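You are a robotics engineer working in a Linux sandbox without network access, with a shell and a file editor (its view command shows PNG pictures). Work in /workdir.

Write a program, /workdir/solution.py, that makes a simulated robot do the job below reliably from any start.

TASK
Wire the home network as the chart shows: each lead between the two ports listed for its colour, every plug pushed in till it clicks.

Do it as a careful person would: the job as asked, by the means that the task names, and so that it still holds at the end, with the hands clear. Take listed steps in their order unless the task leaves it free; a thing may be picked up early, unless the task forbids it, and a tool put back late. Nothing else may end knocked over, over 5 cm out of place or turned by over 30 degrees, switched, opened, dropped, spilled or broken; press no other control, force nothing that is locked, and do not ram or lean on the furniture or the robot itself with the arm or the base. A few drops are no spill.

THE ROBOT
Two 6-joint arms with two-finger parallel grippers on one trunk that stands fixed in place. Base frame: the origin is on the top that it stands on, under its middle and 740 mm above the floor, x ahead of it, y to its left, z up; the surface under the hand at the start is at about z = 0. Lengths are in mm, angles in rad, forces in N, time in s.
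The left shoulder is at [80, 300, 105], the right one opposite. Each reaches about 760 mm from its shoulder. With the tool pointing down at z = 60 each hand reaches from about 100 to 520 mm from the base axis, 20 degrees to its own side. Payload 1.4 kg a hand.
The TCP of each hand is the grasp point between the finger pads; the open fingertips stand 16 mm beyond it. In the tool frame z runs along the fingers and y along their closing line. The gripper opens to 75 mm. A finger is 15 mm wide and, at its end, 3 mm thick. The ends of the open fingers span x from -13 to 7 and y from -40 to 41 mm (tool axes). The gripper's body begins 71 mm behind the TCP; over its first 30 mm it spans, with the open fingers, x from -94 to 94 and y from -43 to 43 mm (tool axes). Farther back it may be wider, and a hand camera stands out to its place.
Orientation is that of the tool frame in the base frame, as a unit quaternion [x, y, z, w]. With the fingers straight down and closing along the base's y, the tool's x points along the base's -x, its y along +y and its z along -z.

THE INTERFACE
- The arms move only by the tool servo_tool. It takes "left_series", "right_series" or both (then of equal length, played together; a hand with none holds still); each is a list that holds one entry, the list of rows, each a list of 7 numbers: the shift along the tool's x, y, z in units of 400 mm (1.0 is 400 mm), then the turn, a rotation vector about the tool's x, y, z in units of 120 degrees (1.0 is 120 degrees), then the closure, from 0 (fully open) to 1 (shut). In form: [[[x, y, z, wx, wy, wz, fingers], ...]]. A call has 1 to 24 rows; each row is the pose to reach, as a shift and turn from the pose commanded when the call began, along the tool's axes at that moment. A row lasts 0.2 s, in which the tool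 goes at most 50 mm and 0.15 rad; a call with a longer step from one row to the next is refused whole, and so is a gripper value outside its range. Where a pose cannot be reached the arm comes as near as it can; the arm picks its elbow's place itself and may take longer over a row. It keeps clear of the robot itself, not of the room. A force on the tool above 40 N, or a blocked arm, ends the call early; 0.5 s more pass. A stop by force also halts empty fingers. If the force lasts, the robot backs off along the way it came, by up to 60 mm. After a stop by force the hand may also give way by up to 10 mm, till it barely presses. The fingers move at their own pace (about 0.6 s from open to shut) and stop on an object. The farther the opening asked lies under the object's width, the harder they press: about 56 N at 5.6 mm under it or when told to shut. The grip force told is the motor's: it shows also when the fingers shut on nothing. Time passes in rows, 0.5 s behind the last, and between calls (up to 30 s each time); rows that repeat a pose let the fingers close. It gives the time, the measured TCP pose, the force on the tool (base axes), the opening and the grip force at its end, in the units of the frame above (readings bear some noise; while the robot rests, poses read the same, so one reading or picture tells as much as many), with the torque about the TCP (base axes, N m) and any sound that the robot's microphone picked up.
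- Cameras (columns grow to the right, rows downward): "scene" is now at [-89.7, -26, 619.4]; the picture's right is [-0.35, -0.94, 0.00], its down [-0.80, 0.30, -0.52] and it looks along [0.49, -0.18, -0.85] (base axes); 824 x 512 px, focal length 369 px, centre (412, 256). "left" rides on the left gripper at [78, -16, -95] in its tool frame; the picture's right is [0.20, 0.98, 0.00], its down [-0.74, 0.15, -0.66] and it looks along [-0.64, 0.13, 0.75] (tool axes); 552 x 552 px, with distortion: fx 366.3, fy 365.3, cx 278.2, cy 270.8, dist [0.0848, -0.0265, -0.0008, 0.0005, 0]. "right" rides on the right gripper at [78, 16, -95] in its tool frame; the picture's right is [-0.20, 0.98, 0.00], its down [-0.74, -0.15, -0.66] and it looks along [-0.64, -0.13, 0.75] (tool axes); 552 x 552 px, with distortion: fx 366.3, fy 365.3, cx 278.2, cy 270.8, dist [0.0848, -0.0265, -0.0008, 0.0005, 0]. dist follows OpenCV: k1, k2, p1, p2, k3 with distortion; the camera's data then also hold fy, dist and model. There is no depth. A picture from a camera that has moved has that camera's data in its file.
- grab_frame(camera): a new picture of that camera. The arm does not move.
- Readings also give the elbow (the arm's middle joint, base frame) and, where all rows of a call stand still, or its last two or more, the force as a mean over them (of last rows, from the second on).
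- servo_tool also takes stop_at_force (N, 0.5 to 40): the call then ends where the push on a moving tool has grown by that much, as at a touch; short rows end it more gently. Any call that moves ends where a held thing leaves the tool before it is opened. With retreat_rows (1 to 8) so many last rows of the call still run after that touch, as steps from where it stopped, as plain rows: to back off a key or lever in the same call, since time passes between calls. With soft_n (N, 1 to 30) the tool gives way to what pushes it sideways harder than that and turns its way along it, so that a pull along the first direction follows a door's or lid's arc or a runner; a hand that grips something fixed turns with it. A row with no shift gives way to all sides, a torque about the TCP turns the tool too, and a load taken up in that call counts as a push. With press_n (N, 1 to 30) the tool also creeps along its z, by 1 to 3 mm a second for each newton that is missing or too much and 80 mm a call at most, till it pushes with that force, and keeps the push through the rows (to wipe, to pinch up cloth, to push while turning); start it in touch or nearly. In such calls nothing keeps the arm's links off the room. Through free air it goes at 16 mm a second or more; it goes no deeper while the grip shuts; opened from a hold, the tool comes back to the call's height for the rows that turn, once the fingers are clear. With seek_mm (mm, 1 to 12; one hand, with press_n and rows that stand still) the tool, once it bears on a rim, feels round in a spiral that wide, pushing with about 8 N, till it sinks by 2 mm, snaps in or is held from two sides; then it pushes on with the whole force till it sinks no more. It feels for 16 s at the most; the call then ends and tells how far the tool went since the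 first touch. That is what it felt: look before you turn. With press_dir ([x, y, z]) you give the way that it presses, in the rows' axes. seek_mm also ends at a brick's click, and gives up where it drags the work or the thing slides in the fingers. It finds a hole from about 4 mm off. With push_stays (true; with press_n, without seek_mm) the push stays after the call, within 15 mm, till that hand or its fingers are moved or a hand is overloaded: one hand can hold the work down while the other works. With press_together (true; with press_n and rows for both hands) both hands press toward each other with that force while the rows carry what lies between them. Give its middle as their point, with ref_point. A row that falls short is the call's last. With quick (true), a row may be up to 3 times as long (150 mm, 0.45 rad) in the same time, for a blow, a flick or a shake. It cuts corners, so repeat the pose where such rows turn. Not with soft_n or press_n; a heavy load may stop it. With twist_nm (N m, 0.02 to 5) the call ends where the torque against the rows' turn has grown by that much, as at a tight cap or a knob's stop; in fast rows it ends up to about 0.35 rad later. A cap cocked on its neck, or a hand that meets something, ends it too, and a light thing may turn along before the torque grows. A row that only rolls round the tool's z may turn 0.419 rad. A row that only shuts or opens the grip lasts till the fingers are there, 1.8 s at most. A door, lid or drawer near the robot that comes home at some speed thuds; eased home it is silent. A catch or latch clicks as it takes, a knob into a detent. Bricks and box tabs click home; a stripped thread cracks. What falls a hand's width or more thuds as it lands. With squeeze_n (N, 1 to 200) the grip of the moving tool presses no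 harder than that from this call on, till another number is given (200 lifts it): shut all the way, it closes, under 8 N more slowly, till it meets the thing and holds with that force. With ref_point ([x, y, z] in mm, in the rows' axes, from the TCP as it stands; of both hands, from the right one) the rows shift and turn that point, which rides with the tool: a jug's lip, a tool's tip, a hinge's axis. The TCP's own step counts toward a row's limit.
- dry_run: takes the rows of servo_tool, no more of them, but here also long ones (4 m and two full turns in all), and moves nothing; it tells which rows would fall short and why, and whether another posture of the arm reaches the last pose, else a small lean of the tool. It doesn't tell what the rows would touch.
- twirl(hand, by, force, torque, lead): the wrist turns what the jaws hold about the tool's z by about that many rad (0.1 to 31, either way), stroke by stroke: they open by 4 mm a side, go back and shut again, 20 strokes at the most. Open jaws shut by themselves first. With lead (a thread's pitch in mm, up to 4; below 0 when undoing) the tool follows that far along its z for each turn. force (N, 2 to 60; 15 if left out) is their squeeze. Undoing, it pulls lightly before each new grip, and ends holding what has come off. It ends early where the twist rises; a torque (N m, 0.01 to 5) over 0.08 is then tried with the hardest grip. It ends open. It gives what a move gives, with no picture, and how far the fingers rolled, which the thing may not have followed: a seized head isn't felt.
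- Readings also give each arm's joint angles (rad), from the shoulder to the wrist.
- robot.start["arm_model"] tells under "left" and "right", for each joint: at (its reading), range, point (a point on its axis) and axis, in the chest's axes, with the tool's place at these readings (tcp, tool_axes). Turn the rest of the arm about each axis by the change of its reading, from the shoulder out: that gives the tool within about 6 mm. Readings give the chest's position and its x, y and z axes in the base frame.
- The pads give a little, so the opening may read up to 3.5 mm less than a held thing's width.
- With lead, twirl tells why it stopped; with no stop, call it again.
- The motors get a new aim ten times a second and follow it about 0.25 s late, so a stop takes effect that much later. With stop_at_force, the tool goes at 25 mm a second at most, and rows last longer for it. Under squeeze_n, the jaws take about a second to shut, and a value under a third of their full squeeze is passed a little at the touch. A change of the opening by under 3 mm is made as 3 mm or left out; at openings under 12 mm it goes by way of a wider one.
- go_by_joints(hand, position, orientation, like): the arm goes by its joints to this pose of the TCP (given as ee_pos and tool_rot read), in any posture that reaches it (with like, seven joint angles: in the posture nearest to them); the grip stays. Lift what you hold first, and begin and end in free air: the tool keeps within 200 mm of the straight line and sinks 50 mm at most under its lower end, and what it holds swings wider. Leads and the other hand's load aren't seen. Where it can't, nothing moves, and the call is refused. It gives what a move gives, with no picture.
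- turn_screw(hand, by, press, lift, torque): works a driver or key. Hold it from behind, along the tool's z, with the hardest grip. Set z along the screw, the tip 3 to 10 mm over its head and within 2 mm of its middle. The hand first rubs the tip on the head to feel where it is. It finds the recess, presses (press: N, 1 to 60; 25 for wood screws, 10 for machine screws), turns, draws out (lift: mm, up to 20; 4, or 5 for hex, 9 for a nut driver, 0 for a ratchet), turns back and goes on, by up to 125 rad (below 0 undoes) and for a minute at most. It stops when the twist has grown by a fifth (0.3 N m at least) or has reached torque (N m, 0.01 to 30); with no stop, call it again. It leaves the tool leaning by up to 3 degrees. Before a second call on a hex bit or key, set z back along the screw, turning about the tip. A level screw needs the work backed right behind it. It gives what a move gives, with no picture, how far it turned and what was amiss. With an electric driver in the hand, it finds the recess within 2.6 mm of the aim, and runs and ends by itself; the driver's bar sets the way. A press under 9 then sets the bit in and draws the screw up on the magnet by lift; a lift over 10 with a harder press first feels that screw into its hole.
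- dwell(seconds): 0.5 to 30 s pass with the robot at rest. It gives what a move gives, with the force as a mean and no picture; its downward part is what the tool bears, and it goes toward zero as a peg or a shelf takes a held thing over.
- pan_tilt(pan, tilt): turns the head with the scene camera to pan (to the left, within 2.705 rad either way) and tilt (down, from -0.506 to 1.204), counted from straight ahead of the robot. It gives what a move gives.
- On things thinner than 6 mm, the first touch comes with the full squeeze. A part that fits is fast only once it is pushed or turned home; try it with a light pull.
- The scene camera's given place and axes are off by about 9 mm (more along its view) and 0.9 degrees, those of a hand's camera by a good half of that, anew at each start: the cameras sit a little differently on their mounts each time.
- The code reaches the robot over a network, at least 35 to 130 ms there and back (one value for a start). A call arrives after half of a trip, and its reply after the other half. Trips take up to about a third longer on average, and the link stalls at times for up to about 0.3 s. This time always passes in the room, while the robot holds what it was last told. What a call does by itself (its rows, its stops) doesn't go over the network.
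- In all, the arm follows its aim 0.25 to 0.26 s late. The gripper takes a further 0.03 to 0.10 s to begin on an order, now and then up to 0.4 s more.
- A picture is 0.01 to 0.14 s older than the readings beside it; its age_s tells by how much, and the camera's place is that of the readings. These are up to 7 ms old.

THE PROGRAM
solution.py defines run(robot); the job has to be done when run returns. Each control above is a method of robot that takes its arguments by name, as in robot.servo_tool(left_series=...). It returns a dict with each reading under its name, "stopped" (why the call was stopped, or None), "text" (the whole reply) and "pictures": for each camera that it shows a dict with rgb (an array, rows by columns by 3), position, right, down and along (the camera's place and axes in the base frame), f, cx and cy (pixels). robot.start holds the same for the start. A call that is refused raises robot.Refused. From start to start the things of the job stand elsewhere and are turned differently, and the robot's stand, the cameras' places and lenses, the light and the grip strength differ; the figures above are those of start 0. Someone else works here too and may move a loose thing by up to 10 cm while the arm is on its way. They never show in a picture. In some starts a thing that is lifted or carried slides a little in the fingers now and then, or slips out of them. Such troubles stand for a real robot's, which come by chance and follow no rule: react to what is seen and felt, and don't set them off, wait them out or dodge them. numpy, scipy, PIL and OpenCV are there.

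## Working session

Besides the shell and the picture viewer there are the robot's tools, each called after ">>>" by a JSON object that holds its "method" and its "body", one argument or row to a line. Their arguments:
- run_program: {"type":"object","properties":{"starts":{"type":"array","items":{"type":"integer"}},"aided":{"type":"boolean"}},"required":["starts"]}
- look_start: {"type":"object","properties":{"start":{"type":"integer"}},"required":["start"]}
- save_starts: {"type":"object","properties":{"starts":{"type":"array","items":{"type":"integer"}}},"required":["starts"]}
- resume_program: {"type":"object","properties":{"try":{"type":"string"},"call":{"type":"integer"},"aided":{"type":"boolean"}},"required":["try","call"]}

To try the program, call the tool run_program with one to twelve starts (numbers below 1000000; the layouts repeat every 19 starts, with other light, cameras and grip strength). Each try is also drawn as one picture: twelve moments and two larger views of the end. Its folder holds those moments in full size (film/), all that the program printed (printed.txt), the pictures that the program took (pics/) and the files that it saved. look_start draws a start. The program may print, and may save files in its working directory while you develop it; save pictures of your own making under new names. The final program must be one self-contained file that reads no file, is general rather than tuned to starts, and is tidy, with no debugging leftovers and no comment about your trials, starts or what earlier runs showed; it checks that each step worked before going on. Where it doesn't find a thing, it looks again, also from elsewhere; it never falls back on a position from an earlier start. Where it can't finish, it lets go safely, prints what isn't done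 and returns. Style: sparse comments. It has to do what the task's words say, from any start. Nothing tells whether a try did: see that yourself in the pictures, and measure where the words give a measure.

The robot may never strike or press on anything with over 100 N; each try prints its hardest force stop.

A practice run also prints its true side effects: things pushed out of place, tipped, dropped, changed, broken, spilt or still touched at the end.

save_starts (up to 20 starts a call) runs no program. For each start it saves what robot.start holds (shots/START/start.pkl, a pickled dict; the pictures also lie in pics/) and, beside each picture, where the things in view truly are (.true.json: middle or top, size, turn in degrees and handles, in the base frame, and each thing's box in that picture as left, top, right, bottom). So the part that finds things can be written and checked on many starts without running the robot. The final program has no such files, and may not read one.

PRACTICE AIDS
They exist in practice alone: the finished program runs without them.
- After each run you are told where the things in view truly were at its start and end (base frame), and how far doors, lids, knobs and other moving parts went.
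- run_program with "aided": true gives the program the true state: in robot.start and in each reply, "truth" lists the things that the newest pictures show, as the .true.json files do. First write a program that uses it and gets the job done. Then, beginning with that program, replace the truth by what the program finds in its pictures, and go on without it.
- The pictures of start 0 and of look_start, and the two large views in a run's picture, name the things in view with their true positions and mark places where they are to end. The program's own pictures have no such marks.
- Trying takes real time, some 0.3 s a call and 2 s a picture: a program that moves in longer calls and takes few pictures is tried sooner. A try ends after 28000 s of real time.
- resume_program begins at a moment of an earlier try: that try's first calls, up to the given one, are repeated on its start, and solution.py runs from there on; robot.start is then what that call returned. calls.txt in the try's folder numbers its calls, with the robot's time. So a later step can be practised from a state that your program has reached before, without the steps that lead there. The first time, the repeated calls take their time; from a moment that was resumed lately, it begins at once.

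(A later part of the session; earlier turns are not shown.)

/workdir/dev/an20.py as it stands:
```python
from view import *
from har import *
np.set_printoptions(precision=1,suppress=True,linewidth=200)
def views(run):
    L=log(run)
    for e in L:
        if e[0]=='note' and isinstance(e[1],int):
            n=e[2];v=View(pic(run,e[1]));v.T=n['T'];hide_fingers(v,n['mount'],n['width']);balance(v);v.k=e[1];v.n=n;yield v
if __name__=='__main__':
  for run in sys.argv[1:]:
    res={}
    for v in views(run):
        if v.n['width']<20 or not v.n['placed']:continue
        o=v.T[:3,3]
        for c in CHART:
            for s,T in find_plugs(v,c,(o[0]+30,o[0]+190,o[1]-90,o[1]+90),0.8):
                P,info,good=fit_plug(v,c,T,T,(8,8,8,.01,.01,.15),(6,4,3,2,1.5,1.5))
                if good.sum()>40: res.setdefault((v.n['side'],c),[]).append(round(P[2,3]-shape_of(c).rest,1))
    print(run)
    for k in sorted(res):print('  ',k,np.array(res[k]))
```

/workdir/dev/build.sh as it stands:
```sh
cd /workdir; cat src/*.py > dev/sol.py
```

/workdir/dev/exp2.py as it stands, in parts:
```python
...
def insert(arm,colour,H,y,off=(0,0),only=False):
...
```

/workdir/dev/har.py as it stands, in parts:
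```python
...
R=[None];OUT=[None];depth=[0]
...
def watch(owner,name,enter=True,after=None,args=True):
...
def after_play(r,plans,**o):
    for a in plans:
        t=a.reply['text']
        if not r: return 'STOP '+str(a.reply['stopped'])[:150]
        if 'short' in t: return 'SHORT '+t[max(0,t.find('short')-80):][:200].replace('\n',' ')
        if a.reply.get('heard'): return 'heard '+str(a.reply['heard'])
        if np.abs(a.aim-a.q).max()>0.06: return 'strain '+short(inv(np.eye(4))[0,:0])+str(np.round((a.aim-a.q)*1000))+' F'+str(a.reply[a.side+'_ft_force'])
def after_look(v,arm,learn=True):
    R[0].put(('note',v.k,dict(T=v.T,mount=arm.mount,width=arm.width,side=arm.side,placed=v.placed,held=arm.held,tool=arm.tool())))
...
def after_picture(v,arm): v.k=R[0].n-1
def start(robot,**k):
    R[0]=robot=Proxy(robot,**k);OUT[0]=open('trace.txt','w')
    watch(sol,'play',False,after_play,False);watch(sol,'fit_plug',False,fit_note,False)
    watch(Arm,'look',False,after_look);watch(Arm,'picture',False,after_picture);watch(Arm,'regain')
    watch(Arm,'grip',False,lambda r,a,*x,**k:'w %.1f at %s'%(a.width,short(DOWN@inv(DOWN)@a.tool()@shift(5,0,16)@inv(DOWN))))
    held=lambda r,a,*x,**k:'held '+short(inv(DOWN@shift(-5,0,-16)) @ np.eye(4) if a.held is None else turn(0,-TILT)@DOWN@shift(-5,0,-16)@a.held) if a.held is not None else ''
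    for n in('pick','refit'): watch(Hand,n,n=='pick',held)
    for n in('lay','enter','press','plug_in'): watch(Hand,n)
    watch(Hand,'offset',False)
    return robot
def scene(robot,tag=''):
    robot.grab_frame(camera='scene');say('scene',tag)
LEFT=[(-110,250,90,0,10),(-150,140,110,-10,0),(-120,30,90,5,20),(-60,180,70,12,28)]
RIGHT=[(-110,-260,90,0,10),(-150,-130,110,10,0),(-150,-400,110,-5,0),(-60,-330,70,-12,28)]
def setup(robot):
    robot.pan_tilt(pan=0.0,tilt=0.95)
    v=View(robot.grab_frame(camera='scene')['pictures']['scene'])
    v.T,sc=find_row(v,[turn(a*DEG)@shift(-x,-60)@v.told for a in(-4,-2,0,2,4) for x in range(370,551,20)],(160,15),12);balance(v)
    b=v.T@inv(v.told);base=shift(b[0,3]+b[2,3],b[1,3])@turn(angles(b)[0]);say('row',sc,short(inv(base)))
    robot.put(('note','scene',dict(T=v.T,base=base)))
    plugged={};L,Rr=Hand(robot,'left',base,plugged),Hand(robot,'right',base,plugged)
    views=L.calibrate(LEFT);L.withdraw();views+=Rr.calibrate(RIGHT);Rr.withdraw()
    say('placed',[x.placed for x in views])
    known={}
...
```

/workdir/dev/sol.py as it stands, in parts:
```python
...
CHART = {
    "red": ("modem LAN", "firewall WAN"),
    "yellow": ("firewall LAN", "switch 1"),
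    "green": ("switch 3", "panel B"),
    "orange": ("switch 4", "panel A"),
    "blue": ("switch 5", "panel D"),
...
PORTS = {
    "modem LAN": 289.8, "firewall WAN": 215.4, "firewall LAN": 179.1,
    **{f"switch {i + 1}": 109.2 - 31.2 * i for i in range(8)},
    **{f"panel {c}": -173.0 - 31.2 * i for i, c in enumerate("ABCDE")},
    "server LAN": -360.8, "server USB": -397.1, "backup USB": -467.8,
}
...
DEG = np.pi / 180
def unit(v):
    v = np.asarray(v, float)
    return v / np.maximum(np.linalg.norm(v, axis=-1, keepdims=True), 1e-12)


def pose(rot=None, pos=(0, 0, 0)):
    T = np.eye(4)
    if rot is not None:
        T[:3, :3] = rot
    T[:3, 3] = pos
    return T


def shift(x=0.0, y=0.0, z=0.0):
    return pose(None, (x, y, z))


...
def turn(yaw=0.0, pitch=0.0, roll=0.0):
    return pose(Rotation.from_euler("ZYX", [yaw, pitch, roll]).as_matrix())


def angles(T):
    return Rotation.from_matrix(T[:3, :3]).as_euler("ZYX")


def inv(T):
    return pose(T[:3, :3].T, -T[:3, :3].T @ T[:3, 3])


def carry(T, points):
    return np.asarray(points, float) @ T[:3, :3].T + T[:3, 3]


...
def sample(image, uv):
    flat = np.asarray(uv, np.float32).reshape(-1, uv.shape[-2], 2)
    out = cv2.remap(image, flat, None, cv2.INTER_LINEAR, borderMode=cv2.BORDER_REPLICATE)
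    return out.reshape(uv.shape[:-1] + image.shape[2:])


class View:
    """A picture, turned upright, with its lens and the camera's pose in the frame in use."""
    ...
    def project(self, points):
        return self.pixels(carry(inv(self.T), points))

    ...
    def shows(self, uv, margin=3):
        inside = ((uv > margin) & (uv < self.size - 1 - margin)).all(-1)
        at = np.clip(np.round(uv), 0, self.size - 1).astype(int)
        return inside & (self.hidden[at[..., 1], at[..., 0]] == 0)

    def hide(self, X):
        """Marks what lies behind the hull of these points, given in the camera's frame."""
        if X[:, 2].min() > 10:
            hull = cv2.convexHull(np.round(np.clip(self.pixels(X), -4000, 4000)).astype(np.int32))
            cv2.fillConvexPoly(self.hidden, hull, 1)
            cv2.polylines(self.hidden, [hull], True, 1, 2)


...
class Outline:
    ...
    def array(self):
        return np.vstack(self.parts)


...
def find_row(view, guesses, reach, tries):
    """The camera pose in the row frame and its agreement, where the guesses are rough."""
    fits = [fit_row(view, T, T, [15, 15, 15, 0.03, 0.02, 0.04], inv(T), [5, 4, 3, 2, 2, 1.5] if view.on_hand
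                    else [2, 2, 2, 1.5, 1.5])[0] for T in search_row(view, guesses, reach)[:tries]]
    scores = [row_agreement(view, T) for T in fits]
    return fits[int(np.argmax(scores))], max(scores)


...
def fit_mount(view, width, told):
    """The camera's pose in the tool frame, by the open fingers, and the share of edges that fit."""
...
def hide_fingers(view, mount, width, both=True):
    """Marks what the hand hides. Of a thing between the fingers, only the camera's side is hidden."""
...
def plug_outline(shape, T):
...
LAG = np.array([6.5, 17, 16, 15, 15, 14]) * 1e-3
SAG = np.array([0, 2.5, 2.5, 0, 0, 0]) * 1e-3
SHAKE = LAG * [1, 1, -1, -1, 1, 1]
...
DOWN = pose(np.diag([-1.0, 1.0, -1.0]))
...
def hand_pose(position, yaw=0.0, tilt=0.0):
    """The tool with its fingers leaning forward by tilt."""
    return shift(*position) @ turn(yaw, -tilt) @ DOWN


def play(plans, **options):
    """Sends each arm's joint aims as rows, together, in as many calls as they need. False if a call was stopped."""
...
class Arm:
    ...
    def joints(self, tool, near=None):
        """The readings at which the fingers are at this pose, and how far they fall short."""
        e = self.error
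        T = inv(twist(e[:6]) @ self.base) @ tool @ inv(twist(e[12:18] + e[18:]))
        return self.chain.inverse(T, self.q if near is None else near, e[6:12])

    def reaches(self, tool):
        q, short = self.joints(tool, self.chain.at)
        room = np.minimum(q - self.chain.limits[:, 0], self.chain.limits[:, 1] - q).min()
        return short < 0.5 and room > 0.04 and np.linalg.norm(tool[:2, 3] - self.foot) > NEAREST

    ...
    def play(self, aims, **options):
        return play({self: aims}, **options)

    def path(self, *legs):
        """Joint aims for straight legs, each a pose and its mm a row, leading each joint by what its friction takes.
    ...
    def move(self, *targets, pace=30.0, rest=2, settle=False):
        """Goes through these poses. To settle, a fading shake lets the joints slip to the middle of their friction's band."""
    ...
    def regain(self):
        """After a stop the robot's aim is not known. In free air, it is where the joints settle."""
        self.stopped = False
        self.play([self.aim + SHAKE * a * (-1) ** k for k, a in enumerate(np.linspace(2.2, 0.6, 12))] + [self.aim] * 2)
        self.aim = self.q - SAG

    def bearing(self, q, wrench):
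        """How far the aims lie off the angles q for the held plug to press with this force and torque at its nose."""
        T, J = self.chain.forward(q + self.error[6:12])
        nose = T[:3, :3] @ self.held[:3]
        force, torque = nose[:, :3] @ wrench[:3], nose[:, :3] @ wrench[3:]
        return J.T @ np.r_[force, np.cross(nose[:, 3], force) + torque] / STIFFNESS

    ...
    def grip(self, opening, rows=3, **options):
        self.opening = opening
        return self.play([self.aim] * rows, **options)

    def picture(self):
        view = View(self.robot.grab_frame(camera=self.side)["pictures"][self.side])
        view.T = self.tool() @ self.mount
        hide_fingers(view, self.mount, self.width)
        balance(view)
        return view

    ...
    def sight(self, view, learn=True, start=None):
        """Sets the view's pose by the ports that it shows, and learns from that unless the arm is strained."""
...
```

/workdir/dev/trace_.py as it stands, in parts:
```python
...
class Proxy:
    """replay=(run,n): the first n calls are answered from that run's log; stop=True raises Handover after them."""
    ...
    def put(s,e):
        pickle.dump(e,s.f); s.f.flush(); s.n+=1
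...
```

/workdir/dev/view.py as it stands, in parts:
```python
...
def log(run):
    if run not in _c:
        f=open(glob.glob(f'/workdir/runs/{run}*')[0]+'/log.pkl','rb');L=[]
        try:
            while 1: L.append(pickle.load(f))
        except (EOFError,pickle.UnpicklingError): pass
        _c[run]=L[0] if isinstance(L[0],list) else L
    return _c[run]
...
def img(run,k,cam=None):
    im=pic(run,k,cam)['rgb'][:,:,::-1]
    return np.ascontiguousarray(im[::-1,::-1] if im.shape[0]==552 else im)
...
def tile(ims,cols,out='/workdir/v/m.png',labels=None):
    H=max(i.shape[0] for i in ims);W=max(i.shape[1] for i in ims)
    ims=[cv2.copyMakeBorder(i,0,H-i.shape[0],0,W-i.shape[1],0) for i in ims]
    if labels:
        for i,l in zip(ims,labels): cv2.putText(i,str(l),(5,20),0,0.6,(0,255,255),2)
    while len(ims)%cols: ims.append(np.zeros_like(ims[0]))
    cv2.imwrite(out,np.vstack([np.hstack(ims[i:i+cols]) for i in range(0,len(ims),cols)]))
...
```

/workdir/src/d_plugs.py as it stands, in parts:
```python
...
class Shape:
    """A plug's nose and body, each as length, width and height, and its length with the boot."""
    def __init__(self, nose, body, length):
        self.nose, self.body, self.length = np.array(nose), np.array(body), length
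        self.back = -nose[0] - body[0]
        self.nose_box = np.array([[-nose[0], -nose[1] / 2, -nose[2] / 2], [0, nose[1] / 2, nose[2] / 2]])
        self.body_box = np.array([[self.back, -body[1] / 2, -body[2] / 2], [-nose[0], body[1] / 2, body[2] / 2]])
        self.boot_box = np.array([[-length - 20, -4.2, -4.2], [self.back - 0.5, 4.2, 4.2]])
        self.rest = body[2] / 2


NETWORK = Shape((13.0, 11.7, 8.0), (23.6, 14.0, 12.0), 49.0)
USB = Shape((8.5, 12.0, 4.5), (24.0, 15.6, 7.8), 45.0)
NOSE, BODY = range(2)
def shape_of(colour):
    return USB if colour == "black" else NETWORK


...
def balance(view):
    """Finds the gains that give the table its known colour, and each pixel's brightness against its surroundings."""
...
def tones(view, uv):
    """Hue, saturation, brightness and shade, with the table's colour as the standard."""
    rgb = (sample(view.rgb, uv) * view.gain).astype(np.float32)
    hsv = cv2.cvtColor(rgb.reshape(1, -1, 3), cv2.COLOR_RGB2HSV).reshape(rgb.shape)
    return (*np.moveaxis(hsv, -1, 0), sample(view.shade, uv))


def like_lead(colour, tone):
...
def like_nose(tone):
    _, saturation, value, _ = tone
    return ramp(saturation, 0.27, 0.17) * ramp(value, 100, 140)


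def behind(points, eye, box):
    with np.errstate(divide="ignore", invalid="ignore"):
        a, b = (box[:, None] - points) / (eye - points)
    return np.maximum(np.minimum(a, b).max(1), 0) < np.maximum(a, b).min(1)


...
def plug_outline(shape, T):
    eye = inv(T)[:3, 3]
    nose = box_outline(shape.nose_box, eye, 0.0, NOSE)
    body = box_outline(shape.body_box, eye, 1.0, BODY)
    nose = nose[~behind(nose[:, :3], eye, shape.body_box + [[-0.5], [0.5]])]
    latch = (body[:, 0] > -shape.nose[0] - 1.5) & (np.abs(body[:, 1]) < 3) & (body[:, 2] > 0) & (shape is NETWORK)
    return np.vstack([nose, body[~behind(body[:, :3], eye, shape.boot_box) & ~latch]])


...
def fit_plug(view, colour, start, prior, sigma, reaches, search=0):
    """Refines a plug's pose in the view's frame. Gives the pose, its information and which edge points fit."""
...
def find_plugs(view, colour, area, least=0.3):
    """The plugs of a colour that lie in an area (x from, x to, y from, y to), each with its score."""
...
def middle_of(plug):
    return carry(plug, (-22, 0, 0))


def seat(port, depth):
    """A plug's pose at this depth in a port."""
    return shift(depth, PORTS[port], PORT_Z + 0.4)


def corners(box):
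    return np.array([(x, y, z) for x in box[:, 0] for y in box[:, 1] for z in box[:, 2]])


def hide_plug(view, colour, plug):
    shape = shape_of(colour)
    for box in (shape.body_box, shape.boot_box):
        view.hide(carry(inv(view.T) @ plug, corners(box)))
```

```bash
cd /workdir && python3 - <<'EOF'
s=open('src/d_plugs.py').read()
s=s.replace("USB = Shape((8.5, 12.0, 4.5), (24.0, 15.6, 7.8), 45.0)","USB = Shape((8.1, 11.8, 4.5), (23.7, 15.8, 8.9), 45.0)")
s=s.replace('''    latch = (body[:, 0] > -shape.nose[0] - 1.5) & (np.abs(body[:, 1]) < 3) & (body[:, 2] > 0) & (shape is NETWORK)
    return np.vstack([nose, body[~behind(body[:, :3], eye, shape.boot_box) & ~latch]])
''','''    if shape is NETWORK:
        unclear = (body[:, 0] > -shape.nose[0] - 1.5) & (np.abs(body[:, 1]) < 3) & (body[:, 2] > 0)
    else:
        # A black side that is seen at a low angle mirrors the table.
        unclear = (np.abs(body[:, 3]) > 0.9) & (body[:, 2] < 0) & (abs(eye[1]) < 0.4 * np.linalg.norm(eye))
    return np.vstack([nose, body[~behind(body[:, :3], eye, shape.boot_box) & ~unclear]])
''')
s=s.replace("self.boot_box = np.array([[-length - 20, -4.2, -4.2], [self.back - 0.5, 4.2, 4.2]])","self.boot_box = np.array([[-length - 20, -4.0, -3.6], [self.back - 0.5, 4.0, 3.6]])")
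s+='''

def clutter(view, points, colours=CHART, noses=True):
    """Whether a lead shows at each of these points."""
    uv = view.project(points)
    tone = tones(view, uv)
    like = np.max([like_lead(colour, tone) for colour in colours] + [like_nose(tone) * noses], 0)
    return (like > 0.5) & view.shows(uv)
'''
open('src/d_plugs.py','w').write(s)
EOF
cat > src/g_hand.py <<'EOF'


# ---------------------------------------------------------------- what a hand does with a plug

TILT = 28 * DEG
CRUISE = 78.0
LYING = (4, 4, 2.5, 0.04, 0.025, 0.15)
FINE = (4, 3, 2, 1.5)
# Ways to take a plug: the fingers' tilt, and the hand's turn against the plug.
USUAL, STEEP, BACKWARD = (TILT, 0.0), (8 * DEG, 0.0), (8 * DEG, np.pi)
CORD = 5.5


class Mishap(Exception):
    """A step that did not work."""


def raised(T, z):
    return shift(0, 0, max(z - T[2, 3], 0)) @ T


def heading(plug):
    return np.arctan2(plug[1, 0], plug[0, 0])


def lying(colour, x, y, yaw=0.0):
    return shift(x, y, shape_of(colour).rest) @ turn(yaw)


def grasp_pose(colour, plug, style=USUAL, along=None, aside=0.0):
    """The tool with the lowest corners of its fingers so far along the plug, and level with its underside."""
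    shape = shape_of(colour)
    corner = carry(plug, (shape.back + 5.6 if along is None else along, aside, 0)) - (0, 0, shape.rest)
    return hand_pose(corner, heading(plug) + style[1], style[0]) @ shift(-5, 0, -16)


def finger_places(view, colour, plug, style, anywhere):
    """Where along the plug the fingers have room, their offset to its left, their opening and that room."""
    shape = shape_of(colour)
    x, y = np.meshgrid(np.arange(-90, 20, 0.5), np.arange(-32, 32.1, 0.5), indexing="ij")
    flat = shift(*plug[:3, 3]) @ turn(heading(plug))
    points = carry(flat, np.dstack([x, y, 0 * x + 3 - shape.rest]))
    hidden = view.hidden.copy()
    for box in (shape.nose_box, shape.body_box):
        view.hide(carry(inv(view.T) @ plug, corners(box + [[-0.5], [0.5]])))
    half = np.where(x > shape.back, shape.body[1] / 2, np.where(x > -shape.length, 4.2, CORD / 2))
    taken = cv2.medianBlur(clutter(view, points).astype(np.uint8), 3) > 0
    view.hidden = hidden
    room = 0.5 * cv2.distanceTransform(np.uint8(~(taken | (np.abs(y) < half) & (x < 0) | (points[..., 0] > -3))),
                                       cv2.DIST_L2, 3)
    best = shape.back + 5.6
    places = [(best + d, abs(d) * 0.15) for d in (0, 1.5, 3, -2, -4)]
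    if anywhere:
        places += [(best + d, 1.0) for d in (6, 9, 12)] + [(-shape.length - d, 1.5) for d in (10, 15, 20, 25)]
    options = []
    for along, cost in places:
        reach = np.array([-5, 10]) if style[1] == 0 else np.array([-11, 3])
        rows = (x[:, 0] >= along + reach[0]) & (x[:, 0] <= along + reach[1])
        free = room[rows].min(0) - 1.7
        merit = np.minimum(free, 5.5) - 0.12 * np.abs(y[0])
        left, right = (np.where(side * y[0] > 0, merit, -np.inf).argmax() for side in (1, -1))
        aside, opening = (y[0, left] + y[0, right]) / 2, y[0, left] - y[0, right] - 3.2
        options.append((min(merit[left], merit[right]) - cost, along, aside, opening, min(free[left], free[right])))
    return max(options)[1:]


class Hand(Arm):
    def go(self, *targets, **how):
        """A move through free air."""
        self.move(*targets, **how)
        self.check()
        if np.abs((self.aim - self.q) / LAG).max() > 5:
            self.regain()

    def check(self):
        if self.held is not None and self.width < 3:
            self.held = None
            self.regain()
            raise Mishap("the plug slipped out")
        if self.stopped:
            self.regain()
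            raise Mishap("the arm was stopped")

    def travel(self, target, height=CRUISE, **how):
        self.go(raised(self.tool(), height), raised(target, height), target, **how)

    def within_reach(self, x, y, z, yaw=0.0, tilt=14 * DEG):
        """The nearest pose to this one that the arm can take."""
        x = min(x, -45)
        for dx, dy in sorted(np.mgrid[-80:81:20, -100:101:20].reshape(2, -1).T.tolist(), key=np.linalg.norm):
            tool = hand_pose((x + dx, y + dy, z), yaw, tilt)
            if x + dx <= -45 and self.reaches(tool):
                return tool
        raise Mishap("out of reach")

    def withdraw(self):
        """Goes to its own side, out of the other hand's way."""
        x, y, _ = carry(self.base, (300, 345 if self.side == "left" else -345, 0))
        if np.linalg.norm(self.tool()[:3, 3] - (x, y, 150)) > 30:
            self.go(raised(self.tool(), CRUISE), hand_pose((x, y, 150), 0, 12 * DEG), pace=40, rest=0)

    def calibrate(self, poses):
        """Finds the camera's place on the hand and the arm's errors. Gives the pictures."""
        shots = []
        for x, y, z, yaw, tilt in poses:
            self.go(self.within_reach(x, y, z, yaw * DEG, tilt * DEG), pace=40, rest=3)
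            shots.append((self.picture(), self.q))
        brightest = View(self.robot.start["pictures"][self.side])
        brightest.rgb = np.max([brightest.rgb] + [view.rgb for view, _ in shots], 0)
        self.mount = fit_mount(brightest, self.width, self.told_mount)[0]
        for k, (view, self.q) in enumerate(shots):
            hide_fingers(view, self.mount, self.width)
            start, guess = None, self.tool() @ self.mount
            if k < 2:
                at = shift(*guess[:3, 3])
                start = find_row(view, [at @ turn(a * DEG, 0, b * DEG) @ shift(dx) @ inv(at) @ guess
                                        for a in (-4, 0, 4) for b in (-3, 0, 3) for dx in (-15, 0, 15)], (40, 30), 6)[0]
            view.placed = self.sight(view, True, start)
            balance(view)
        return [view for view, _ in shots]

    def close_look(self, learn=True, both=False):
        view = self.look(learn)
        hide_fingers(view, self.mount, self.width, both)
        view.tool = view.T @ inv(self.mount)
        return view

    def pick(self, colour, plug, style=USUAL, anywhere=False):
        """Takes a plug up. Unless it may be taken anywhere, the hold is one that can push it home."""
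        shape = shape_of(colour)
        self.opening = 30
        self.travel(shift(0, 0, 32) @ grasp_pose(colour, plug, style), settle=True)
        view = self.close_look(both=True)
        plug, _, good = fit_plug(view, colour, plug, plug, LYING, (6,) + FINE, 18)
        if good.sum() < 16:
            raise Mishap("the plug is not there")
        along, aside, self.opening, room = finger_places(view, colour, plug, style, anywhere)
        if room < 0.5:
            raise Mishap("no room for the fingers")
        plug = self.tool() @ inv(view.tool) @ plug
        grasp = grasp_pose(colour, plug, style, along, aside)
        if room < 3.5 or abs((inv(grasp) @ self.tool())[1, 3]) > 3:
            self.go(shift(0, 0, 22) @ grasp, pace=8, settle=True)
        self.move(shift(0, 0, 18) @ grasp, shift(0, 0, -0.5) @ grasp, pace=6)
        guess = inv(self.tool()) @ plug
        on_body = along > shape.back
        if on_body:
            view = self.close_look(learn=False, both=True)
            guess = view.tool @ guess
            guess = inv(view.tool) @ fit_plug(view, colour, guess, guess, (2, 2, 2, 0.03, 0.02, 0.04), (6,) + FINE, 10)[0]
        self.grip(0, 5)
        width = shape.body[1] if on_body else CORD
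        if not width - 2.3 < self.width < width + (0.5 if on_body else 2):
            self.let_go()
            raise Mishap("the grip missed")
        # The jaws centre the plug and square it to themselves.
        axis = unit(guess[:3, 0] * (1, 0, 1))
        across = np.array([0, np.sign(guess[1, 1]), 0])
        guess = pose(np.array([axis, across, np.cross(axis, across)]).T, guess[:3, 3] * (1, 0, 1))
        self.held, self.colour = guess, colour
        if on_body:
            self.refit(self.close_look(learn=False))
        self.go(shift(0, 0, 30) @ self.tool(), pace=12, rest=0)

    def holding(self, plug):
        """The tool's pose for the held plug to be here."""
        return plug @ inv(self.held)

    def bring(self, *places, pace=22):
        """Carries the held plug through these poses, leaving out those on the way that are out of reach."""
        tools = [self.holding(plug) for plug in places]
        self.go(*[tool for tool in tools[:-1] if self.reaches(tool)], tools[-1], pace=pace, rest=0)

    def let_go(self, opening=26):
        self.held = None
        self.grip(opening, 3)
        self.move(raised(shift(0, 0, 25) @ self.tool(), CRUISE), pace=15, rest=0)
        if self.stopped:
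            self.regain()

    def lay(self, plug):
        self.go(self.holding(shift(0, 0, 14) @ plug), self.holding(plug), pace=10)
        self.let_go(self.width + 10)

    def refit(self, view):
        guess = view.tool @ self.held
        plug, _, good = fit_plug(view, self.colour, guess, guess, (0.6, 0.3, 0.6, 0.01, 0.02, 0.012), FINE)
        self.held = inv(view.tool) @ plug
        return good.mean()

    def offset(self, port, learn=False):
        """Where the held plug's nose is seen to be, from the port's mouth."""
        view = self.close_look(learn)
        if learn:
            self.refit(view)
        return (inv(seat(port, 0)) @ view.tool @ self.held)[:3, 3]

    def rock(self, port, force, depth, cycles=3):
        """Pushes the held plug on, rocking it from side to side, as hard as the wrist can at the most."""
        q = self.joints(self.holding(seat(port, depth)))[0]
        push, twisting = self.bearing(q, np.eye(6)[0]), self.bearing(q, 1100 * np.eye(6)[5])
        force = min(force, ((0.45 - np.abs(twisting)) / np.abs(push)).min())
        return self.play([q - SAG + force * push + way * twisting for way in (1, 1, -1, -1) * cycles + (0,)])

    def enter(self, port):
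        """Sets the held plug's nose into the port."""
        self.go(self.holding(shift(0, 0, 25) @ seat(port, -18)), self.holding(seat(port, -10)), pace=15)
        self.offset(port, learn=True)
        lean, last = np.zeros(2), np.full(2, np.inf)
        for dither in [(0, 0), (0, 0), (0, 1.5), (0, -1.5), (1.5, 0), (-1.5, 0), (0, 3), (0, -3)]:
            back, ahead = (self.holding(seat(port, depth) @ shift(0, *lean + dither)) for depth in (-7, 3.5))
            aims, q = self.path((back, 4), (ahead, 2.5))
            self.play(aims + [aims[-1] + self.bearing(q, np.array([f, 0, 0, 0, 0, 0])) for f in (0, 1.5, 3.5, 3.5)])
            self.check()
            seen = self.offset(port)
            depth, miss = seen[0], seen[1:]
            if depth > 1.2 or np.linalg.norm(miss) < 1.5 or np.linalg.norm(miss - last) < 0.4:
                self.rock(port, 12, 5, 2)
                deeper = self.offset(port)[0]
                if self.heard or deeper > max(depth + 1.5, 2) or deeper > 4:
                    return
            lean, last = np.clip(lean - 0.8 * (miss - dither), -5, 5), miss
        self.move(self.holding(seat(port, -15)), pace=6, rest=0)
        raise Mishap("the plug missed its port")

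    def press(self, port):
        """Pushes the plug home. True if it clicked."""
        home = shape_of(self.colour).nose[0]
        for force, short in [(16, 4), (20, 1), (25, 0), (25, 0)] + [(30, 0)] * 4:
            if self.heard or not self.rock(port, force, home - short):
                break
        q = self.joints(self.holding(seat(port, home)))[0]
        self.play([q - SAG + self.bearing(q, 2 * np.eye(6)[0]) + SHAKE * a for a in (1.5, -1.2, 0.9, 0)])
        return bool(self.heard)

    def plug_in(self, port):
        self.heard = ""
        self.enter(port)
        clicked = self.press(port)
        self.offset(port)
        colour = self.colour
        self.let_go(self.width + 11)
        self.plugged[port] = colour
        if not clicked:
            raise Mishap("no click")
EOF
cat > src/h_task.py <<'EOF'


# ---------------------------------------------------------------- the job

# The leads in their order, each with how many of its ends are in after that step.
STEPS = [("pink", 2), ("teal", 1), ("black", 2), ("teal", 2), ("blue", 2), ("green", 2), ("orange", 2), ("purple", 2),
         ("yellow", 2), ("red", 2)]
FIRST_LOOKS = {
    "left": [(-110, 250, 90, 0, 10), (-150, 140, 110, -10, 0), (-120, 30, 90, 5, 20), (-60, 180, 70, 12, 28)],
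    "right": [(-110, -260, 90, 0, 10), (-150, -130, 110, 10, 0), (-150, -400, 110, -5, 0), (-60, -330, 70, -12, 28)],
}
TABLE = (-330, 0, -520, 380)
CARRY = 85.0


def cord_length(colour):
    return 270.0 if colour in ("red", "yellow", "black") else 350.0


def off_bow(colour, points):
    """How far these points lie outside the bow that the lead makes once it is plugged in."""
    left, right = (PORTS[port] for port in CHART[colour])
    half = (left - right) / 2
    depth = 37 + cord_length(colour) / 2 - 0.42 * half - 0.0012 * half ** 2
    radius = min(half, depth - 45)
    past = np.stack([-points[..., 0] - depth, np.abs(points[..., 1] - (left + right) / 2) - half], -1) + radius
    return np.linalg.norm(np.maximum(past, 0), axis=-1) + np.minimum(past.max(-1), 0) - radius


class Job:
    def __init__(self, robot):
        self.robot, self.plugged, self.loose = robot, {}, {colour: [] for colour in CHART}
        robot.pan_tilt(pan=0.0, tilt=0.95)
        view = View(robot.grab_frame(camera="scene")["pictures"]["scene"])
        guesses = [turn(a * DEG) @ shift(-x, -60) @ view.told for a in (-4, -2, 0, 2, 4) for x in range(370, 551, 20)]
        self.head = find_row(view, guesses, (160, 15), 12)[0]
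        rough = self.head @ inv(view.told)
        self.base = shift(rough[0, 3] + rough[2, 3], rough[1, 3]) @ turn(angles(rough)[0])
        self.hands = [Hand(robot, side, self.base, self.plugged) for side in ("left", "right")]
        for hand in self.hands:
            for view in hand.calibrate(FIRST_LOOKS[hand.side]):
                self.note_plugs(view)
            hand.withdraw()
        self.overview()

    def open_ports(self, colour):
        return [port for port in CHART[colour] if port not in self.plugged]

    def use(self, hand):
        for other in self.hands:
            if other is not hand:
                other.withdraw()
        return hand

    def hands_for(self, y):
        return self.hands if y > self.base[1, 3] else self.hands[::-1]

    def note_plugs(self, view, colours=CHART):
        """Brings the places of the loose plugs up to date."""
        x, y, _ = view.T[:3, 3]
        area = (max(x + 15, TABLE[0]), x + 270, max(y - 170, TABLE[2]), min(y + 170, TABLE[3])) if view.on_hand else TABLE
        for colour in colours:
            count = len(self.open_ports(colour))
            found = find_plugs(view, colour, area, 0.62 if colour == "black" else 0.3) if count else []
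            found = [(score if view.on_hand else score / 2, T) for score, T in found]
            for score, T in self.loose[colour]:
                spots = carry(T, [(0, 0, 0), (-20, -8, 0), (-20, 8, 0), (-45, 0, 0)])
                in_view = view.on_hand and view.shows(view.project(spots)).all() and np.hypot(*spots[0, :2] - (x, y)) < 240
                if all(np.linalg.norm(middle_of(T) - middle_of(other)) > 12 for _, other in found):
                    found.append((score * (0.3 if in_view else 0.9), T))
            self.loose[colour] = [pair for pair in sorted(found, key=lambda pair: -pair[0])[:count] if pair[0] > 0.14]

    def overview(self):
        for hand in self.hands:
            hand.withdraw()
        self.scene = View(self.robot.grab_frame(camera="scene")["pictures"]["scene"])
        self.scene.T = self.head
        balance(self.scene)
        for port, colour in self.plugged.items():
            hide_plug(self.scene, colour, seat(port, shape_of(colour).nose[0]))
        self.note_plugs(self.scene, [colour for colour in CHART if colour != "black"
                                     and len(self.loose[colour]) < len(self.open_ports(colour))])

    def look_at(self, x, y, z=90):
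        hand = self.use(self.hands_for(y)[0])
        hand.opening = 66
        hand.travel(hand.within_reach(x - 35, y, z), pace=40, rest=3)
        view = hand.look()
        self.note_plugs(view)
        return view

    def locate(self, colour):
        """The loose plugs of a lead, freshly seen, from left to right."""
        count = len(self.open_ports(colour))
        fresh = []

        def look(x, y, z=90):
            before = [T for _, T in self.loose[colour]]
            self.look_at(x, y, z)
            fresh.extend(T for _, T in self.loose[colour] if not any(T is old for old in before))
            return [T for _, T in self.loose[colour] if any(T is new for new in fresh)]

        def places():
            middles = [middle_of(T)[:2] for _, T in self.loose[colour]]
            if middles:
                yield np.mean(middles, 0)
            yield from middles
            self.overview()
            yield from [middle_of(T)[:2] for _, T in self.loose[colour]]
            near = np.mean(middles, 0)[1] if middles else PORTS[CHART[colour][0]]
            yield from sorted([(x, y, 130) for x in (-90, -200) for y in range(-440, 321, 150)],
                              key=lambda place: abs(place[1] - near))[:6]

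        plugs = []
        for place in places():
            try:
                plugs = look(*place)
            except Mishap:
                continue
            if len(plugs) == count:
                break
        if not plugs:
            raise Mishap("no plug in sight")
        across = np.mean([T[:3, 1] for T in plugs], 0) + (0, 0.5, 0)
        return sorted(plugs, key=lambda T: -middle_of(T) @ across)

    def expect(self, colour, old, new=None):
        """Notes that a plug was taken away, and where it was put."""
        self.loose[colour] = [(0.5, T) for _, T in self.loose[colour] if T is not old] + [(0.6, new)] * (new is not None)

    def spots(self, colour, plug, mate, ahead):
        """Places to lay a plug, the best first: clear of the other leads, and of the bows that come before its own."""
        x, y = np.meshgrid(np.arange(-260, -1, 2.0), np.arange(-520, 381, 2.0), indexing="ij")
        grid = np.dstack([x, y, 0 * x + 3])
        others = [c for c in CHART if c not in (colour, "black")]
        taken = clutter(self.scene, grid, others, noses=False).astype(np.float32)
        for other, plugs in self.loose.items():
            for _, T in plugs:
                if other != colour:
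                    taken += 2 * (np.linalg.norm(grid - middle_of(T), axis=-1) < 16)
        for other in {*ahead, *self.plugged.values()} - {colour}:
            if other in ahead or not self.open_ports(other):
                taken += 5 * (off_bow(other, grid) < 18)
        cost = cv2.boxFilter(taken, -1, (17, 25), anchor=(8, 24)) * 900
        side = 0 if mate is None else np.sign(middle_of(mate)[1] - middle_of(plug)[1])
        follows = mate is not None and any(off_bow(other, middle_of(mate)) < 25 for other in ahead)
        wanted = plug[:2, 3]
        if follows:
            cost = cost + np.roll(cost, -int(22 * side), 1)
            wanted = wanted - (0, 8 * side)
        elif mate is not None:
            wanted = mate[:2, 3] - (0, 48 * side)
            cost += 500 * (side * (mate[1, 3] - y) < 36)
        cost += np.hypot(0.5 * (x - wanted[0]), y - wanted[1])
        for port in set(CHART[colour]) & set(self.plugged):
            cost += 20 * np.maximum(np.hypot(x - 12, y - PORTS[port]) - (cord_length(colour) - 70), 0)
        cost[(x < -200) | (x > -20) | (y < -480) | (y > 330) | (x % 8 != 0) | (y % 8 != 0)] = np.inf
        return [(x.flat[k], y.flat[k]) for k in np.argsort(cost, axis=None)[:600]], follows

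    def move_plug(self, colour, plug, mate, ahead=(), port=None):
        """Lays a plug somewhere else, pointing ahead: out of the way of other leads, or handy for its port."""
        self.overview()
        spots, follows = self.spots(colour, plug, mate, ahead)
        ways = [(hand, style) for style in (USUAL, STEEP, BACKWARD) for hand in self.hands_for(plug[1, 3])
                if hand.reaches(grasp_pose(colour, plug, style))]
        takers = [hand for hand in self.hands if port is None or hand.reaches(grasp_pose(colour, seat(port, 13)))]
        for yaw in (0, heading(plug) / 2):
            for x, y in spots:
                target = lying(colour, x, y, yaw)
                if not any(hand.reaches(grasp_pose(colour, shift(-10) @ target)) for hand in takers):
                    continue
                for hand, style in ways:
                    if hand.reaches(grasp_pose(colour, target, style)):
                        self.use(hand).pick(colour, plug, style, anywhere=True)
                        self.expect(colour, plug, target)
                        route = [raised(plug, CARRY), raised(shift(*plug[:3, 3]) @ turn(yaw), CARRY + 20)]
                        if follows:
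                            self.expect(colour, mate, target @ shift(0, 40 * np.sign(mate[1, 3] - plug[1, 3])))
                            route += [shift(-d, 0, 60) @ target for d in (20, 35)]
                        hand.bring(*route, shift(0, 0, 45) @ target)
                        hand.lay(target)
                        return
        raise Mishap("no place to lay the plug")

    def in_the_way(self, colour, ahead):
        return [T for _, T in self.loose[colour] if any(off_bow(other, carry(T, (-20, 0, 0))) < 14 for other in ahead)]

    def clear(self, step):
        """Moves the plugs of later leads out from where this lead will lie."""
        colour = STEPS[step][0]
        tries = dict.fromkeys(CHART, 0)
        while True:
            waiting = [other for other in CHART if other != colour and tries[other] < 4 and self.in_the_way(other, [colour])]
            if not waiting:
                return
            other = min(waiting, key=tries.get)
            tries[other] += 1
            own = min(k for k, (name, _) in enumerate(STEPS) if name == other and k > step)
            ahead = [name for name, ends in STEPS[step:own] if ends == 2]
            try:
                plugs = self.locate(other)
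                blocking = [T for T in plugs if any(T is block for block in self.in_the_way(other, [colour]))]
                if blocking:
                    # The plug on the side that the noses point to moves away from its mate.
                    plug = blocking[(tries[other] + (heading(blocking[0]) > 0)) % len(blocking)]
                    self.move_plug(other, plug, next((T for T in plugs if T is not plug), None), ahead)
                    self.locate(other)
            except Mishap:
                self.free_hands()

    def free_hands(self):
        for hand in self.hands:
            if hand.held is not None:
                here = hand.tool() @ hand.held
                target = lying(hand.colour, min(here[0, 3], -25), here[1, 3])
                self.expect(hand.colour, None, target)
                hand.lay(target)

    def plug_end(self, colour, attempt):
        """Plugs in one end of a lead, or lays it where that can be done."""
        plugs, ports = self.locate(colour), self.open_ports(colour)
        if len(plugs) == 2:
            # The end with the longer way goes first: its mate then stays behind.
            ends = sorted(zip(plugs, ports), key=lambda end: -abs(end[0][1, 3] - PORTS[end[1]]))
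            if colour == "pink":
                ends.reverse()
            if colour == "teal":
                ends = [(plugs[0], ports[0])] * 2
            if colour in ("black", "yellow", "red"):
                ends = list(zip(plugs, ports))[::1 if colour == "red" else -1]
            plug, port = ends[attempt // 2 % 2]
        else:
            plug, port = plugs[0], min(ports, key=lambda port: abs(PORTS[port] - plugs[0][1, 3]))
        mate = next((T for T in plugs if T is not plug), None)
        style = (32 * DEG, 0.0) if "server" in port else USUAL
        for hand in self.hands_for((plug[1, 3] + 2 * PORTS[port]) / 3):
            if attempt % 2 == 0 and all(hand.reaches(grasp_pose(colour, T, style)) for T in (plug, seat(port, 15))):
                self.use(hand).pick(colour, plug, style)
                self.expect(colour, plug)
                x, y = min(plug[0, 3], -30), PORTS[port]
                hand.bring(raised(plug, CARRY), shift(x, y, CARRY), shift(-25, y, 65))
                hand.plug_in(port)
                return
        self.move_plug(colour, plug, mate, port=port)

    def run(self):
        for step, (colour, ends) in enumerate(STEPS):
            if ends == 2:
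                self.clear(step)
            failures = 0
            for _ in range(10):
                if 2 - len(self.open_ports(colour)) >= ends:
                    break
                try:
                    self.plug_end(colour, failures)
                    failures += failures % 2
                except Mishap:
                    failures += 1
                    self.free_hands()
        for hand in self.hands:
            hand.withdraw()


def run(robot):
    Job(robot).run()
EOF
python3 - <<'EOF'
s=open('/workdir/dev/har.py').read()
s=s[:s.index("def start(")]+'''def start(robot,**k):
    R[0]=robot=Proxy(robot,**k);OUT[0]=open('trace.txt','w')
    watch(sol,'play',False,after_play,False);watch(sol,'fit_plug',False,fit_note,False);watch(sol,'finger_places',False,None,False)
    watch(Arm,'look',False,after_look);watch(Arm,'picture',False,after_picture);watch(Arm,'regain')
    watch(Arm,'grip',False,lambda r,a,*x,**k:'w %.1f'%a.width if x[0]==0 else None)
    held=lambda r,a,*x,**k:'held '+short(turn(0,-TILT)@DOWN@shift(-5,0,-16)@a.held) if a.held is not None else ''
    watch(Hand,'pick');watch(Hand,'refit',False,held)
    for n in('lay','plug_in'): watch(Hand,n)
    watch(Hand,'rock',False,lambda r,a,*x,**k:str(np.round((a.aim-a.q)[3]*1000))+' '+a.heard)
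    watch(Hand,'offset',False)
    for n in('locate','move_plug','clear','plug_end'): watch(Job,n)
    def seen(r,job): robot.put(('note','scene',dict(T=job.head,k=robot.n-1,base=job.base)));return 'k=%d'%(robot.n-2)
    watch(Job,'overview',False,seen)
    for n in EXTRA: watch(*n)
    return robot
EXTRA=[]
def main(robot,**k):
    robot=start(robot,**k);job=None
    try:
        job=Job(robot);job.run();job.overview()
    finally:
        if job: print('plugged',len(job.plugged),'mishaps',sum('MISHAP' in l and (' plug_end' in l or ' move_plug' in l) for l in open('trace.txt')),'no click',sum('plug_in MISHAP no click' in l for l in open('trace.txt')))
'''
s=s.replace("        if np.abs(a.aim-a.q).max()>0.06: return 'strain '+short(inv(np.eye(4))[0,:0])+str(np.round((a.aim-a.q)*1000))+' F'+str(a.reply[a.side+'_ft_force'])\n","")
s=s.replace("        if a.reply.get('heard'): return","        if a.reply.get('heard') and a.reply['heard']!='snap': return")
open('/workdir/dev/har.py','w').write(s)
EOF
sh dev/build.sh
cat > solution.py <<'EOF'
import sys
sys.path.insert(0,'/workdir/dev')
import har
def run(robot): har.main(robot)
EOF
cd dev; cat > t1.py <<'EOF'
from an20 import *
import time
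for c in CHART: print(c,[round(x) for x in np.arange(-220,0,1.) if off_bow(c,np.array([x,np.mean([PORTS[p] for p in CHART[c]])]))<0][:1],end=' ')
for run in('027_start0','027_start3','027_start5'):
  L=log(run)
  for v in views(run):
    p=[e[2] for e in L if e[0]=='plug' and e[1]==v.k]
    if p and 20<v.n['width']<30:
        p=p[0];P,_,g=fit_plug(v,p['colour'],p['P'],p['P'],LYING,(6,)+FINE,18);print(run,v.k,p['colour'],short(P),short(g),short(finger_places(v,p['colour'],P,USUAL,True)))
EOF
python3 t1.py
```

```text
red [-154] yellow [-155] green [-140] orange [-161] blue [-140] pink [-140] purple [-171] teal [-140] black [-155] 027_start0 26 orange <-69.9 89.0 6.0 | -3 -1 0> 52/53 (-31.00,2.00,28.80,5.46)
027_start0 55 orange <-4.9 15.6 6.0 | -10 -1 1> 53/53 (-31.00,3.25,31.30,5.46)
027_start0 88 purple <-43.2 -175.0 4.3 | 1 -2 -0> 52/53 (-31.00,2.00,28.80,5.46)
027_start0 106 green <-9.5 -102.6 5.5 | 25 -2 -1> 54/54 (-31.00,1.25,27.30,5.46)
027_start0 124 teal <-122.6 -426.0 4.3 | -3 -2 -1> 52/54 (-74.00,3.50,23.80,5.46)
027_start0 169 black <-35.3 -364.7 2.9 | 2 1 -1> 39/43 (-26.20,0.00,26.80,5.46)
027_start3 26 orange <-19.6 116.0 9.5 | 12 -8 0> 55/56 (-19.00,0.25,24.30,4.98)
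027_start3 65 pink <-146.7 -266.8 3.3 | -9 -2 -2> 47/53 (-31.00,3.00,30.80,5.46)
027_start3 83 purple <-43.6 -173.5 4.7 | 1 -2 -0> 52/53 (-31.00,2.25,29.30,5.46)
027_start3 101 green <-81.7 -119.5 3.9 | 6 -2 -2> 51/53 (-31.00,2.25,29.30,5.46)
027_start3 119 teal <-103.9 -410.2 3.5 | 15 -2 -0> 52/53 (-31.00,0.00,24.80,5.46)
027_start3 164 black <-55.9 -368.2 -1.8 | -7 6 -0> 31/40 (-26.20,1.25,29.30,5.46)
027_start5 26 orange <-64.8 127.0 6.0 | -0 -2 0> 53/54 (-69.00,0.50,17.80,5.46)
027_start5 73 pink <-114.4 -257.7 5.8 | -8 -2 -1> 48/54 (-31.00,8.75,42.30,5.46)
027_start5 91 purple <-30.3 -197.9 5.2 | -4 -2 0> 53/54 (-31.00,2.50,29.80,5.46)
027_start5 109 green <-86.9 -95.5 4.5 | 24 -2 -1> 53/54 (-31.00,1.50,27.80,5.46)
027_start5 127 teal <-24.6 -455.0 5.8 | -5 -2 0> 53/54 (-31.00,1.50,27.80,5.46)
027_start5 157 black <-32.8 -365.2 -1.1 | -8 7 -1> 29/40 (-14.20,1.75,30.30,5.46)
027_start5 203 teal <-118.4 -238.2 6.2 | -117 -0 2> 14/55 (-59.00,-3.75,27.30,5.46)
```

```bash
cd /workdir/dev; cat > t2.py <<'EOF'
from an20 import *
def zoom(run,v,c,P,S=5,w=72):
    im=cv2.resize((255*(img(run,v.k)/255.)**.7).astype(np.uint8),None,fx=S,fy=S,interpolation=cv2.INTER_CUBIC)
    for u in v.project(carry(P,plug_outline(shape_of(c),inv(v.T)@P)[:,:3])): cv2.circle(im,tuple(np.round((u+.5)*S-.5).astype(int)),2,(0,0,255),-1)
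    x,y=(np.round(v.project(carry(P,[(-20,0,0)]))[0]-w/2)*S).astype(int);return im[y:y+w*S,x:x+w*S]
def cmap(v,c,P):
    x,y=np.meshgrid(np.arange(10,-80,-.25),np.arange(45,-45,-.25),indexing='ij')
    pts=carry(shift(*P[:3,3])@turn(heading(P)),np.dstack([x,y,0*x+3-shape_of(c).rest]));im=sample(v.rgb,v.project(pts))[...,::-1].astype(np.uint8).copy()
    im[clutter(v,pts,['black'],False)]=(0,0,255);im[clutter(v,pts,[],True)]=(0,255,255);return im
if __name__=='__main__':
  ims=[]
  for run,k,f in[('027_start0',169,0),('027_start3',164,0),('027_start5',157,0),('027_start0',88,1),('027_start5',26,1),('027_start0',124,1),('027_start5',73,1),('027_start5',157,1)]:
    v=[v for v in views(run) if v.k==k][0];p=[e[2] for e in log(run) if e[0]=='plug' and e[1]==k][0];c=p['colour']
    P,_,g=fit_plug(v,c,p['P'],p['P'],LYING,(6,)+FINE,18);ims.append(cmap(v,c,P) if f else zoom(run,v,c,P))
  tile(ims,4)
EOF
python3 t2.py
```

```text
(no output)
```

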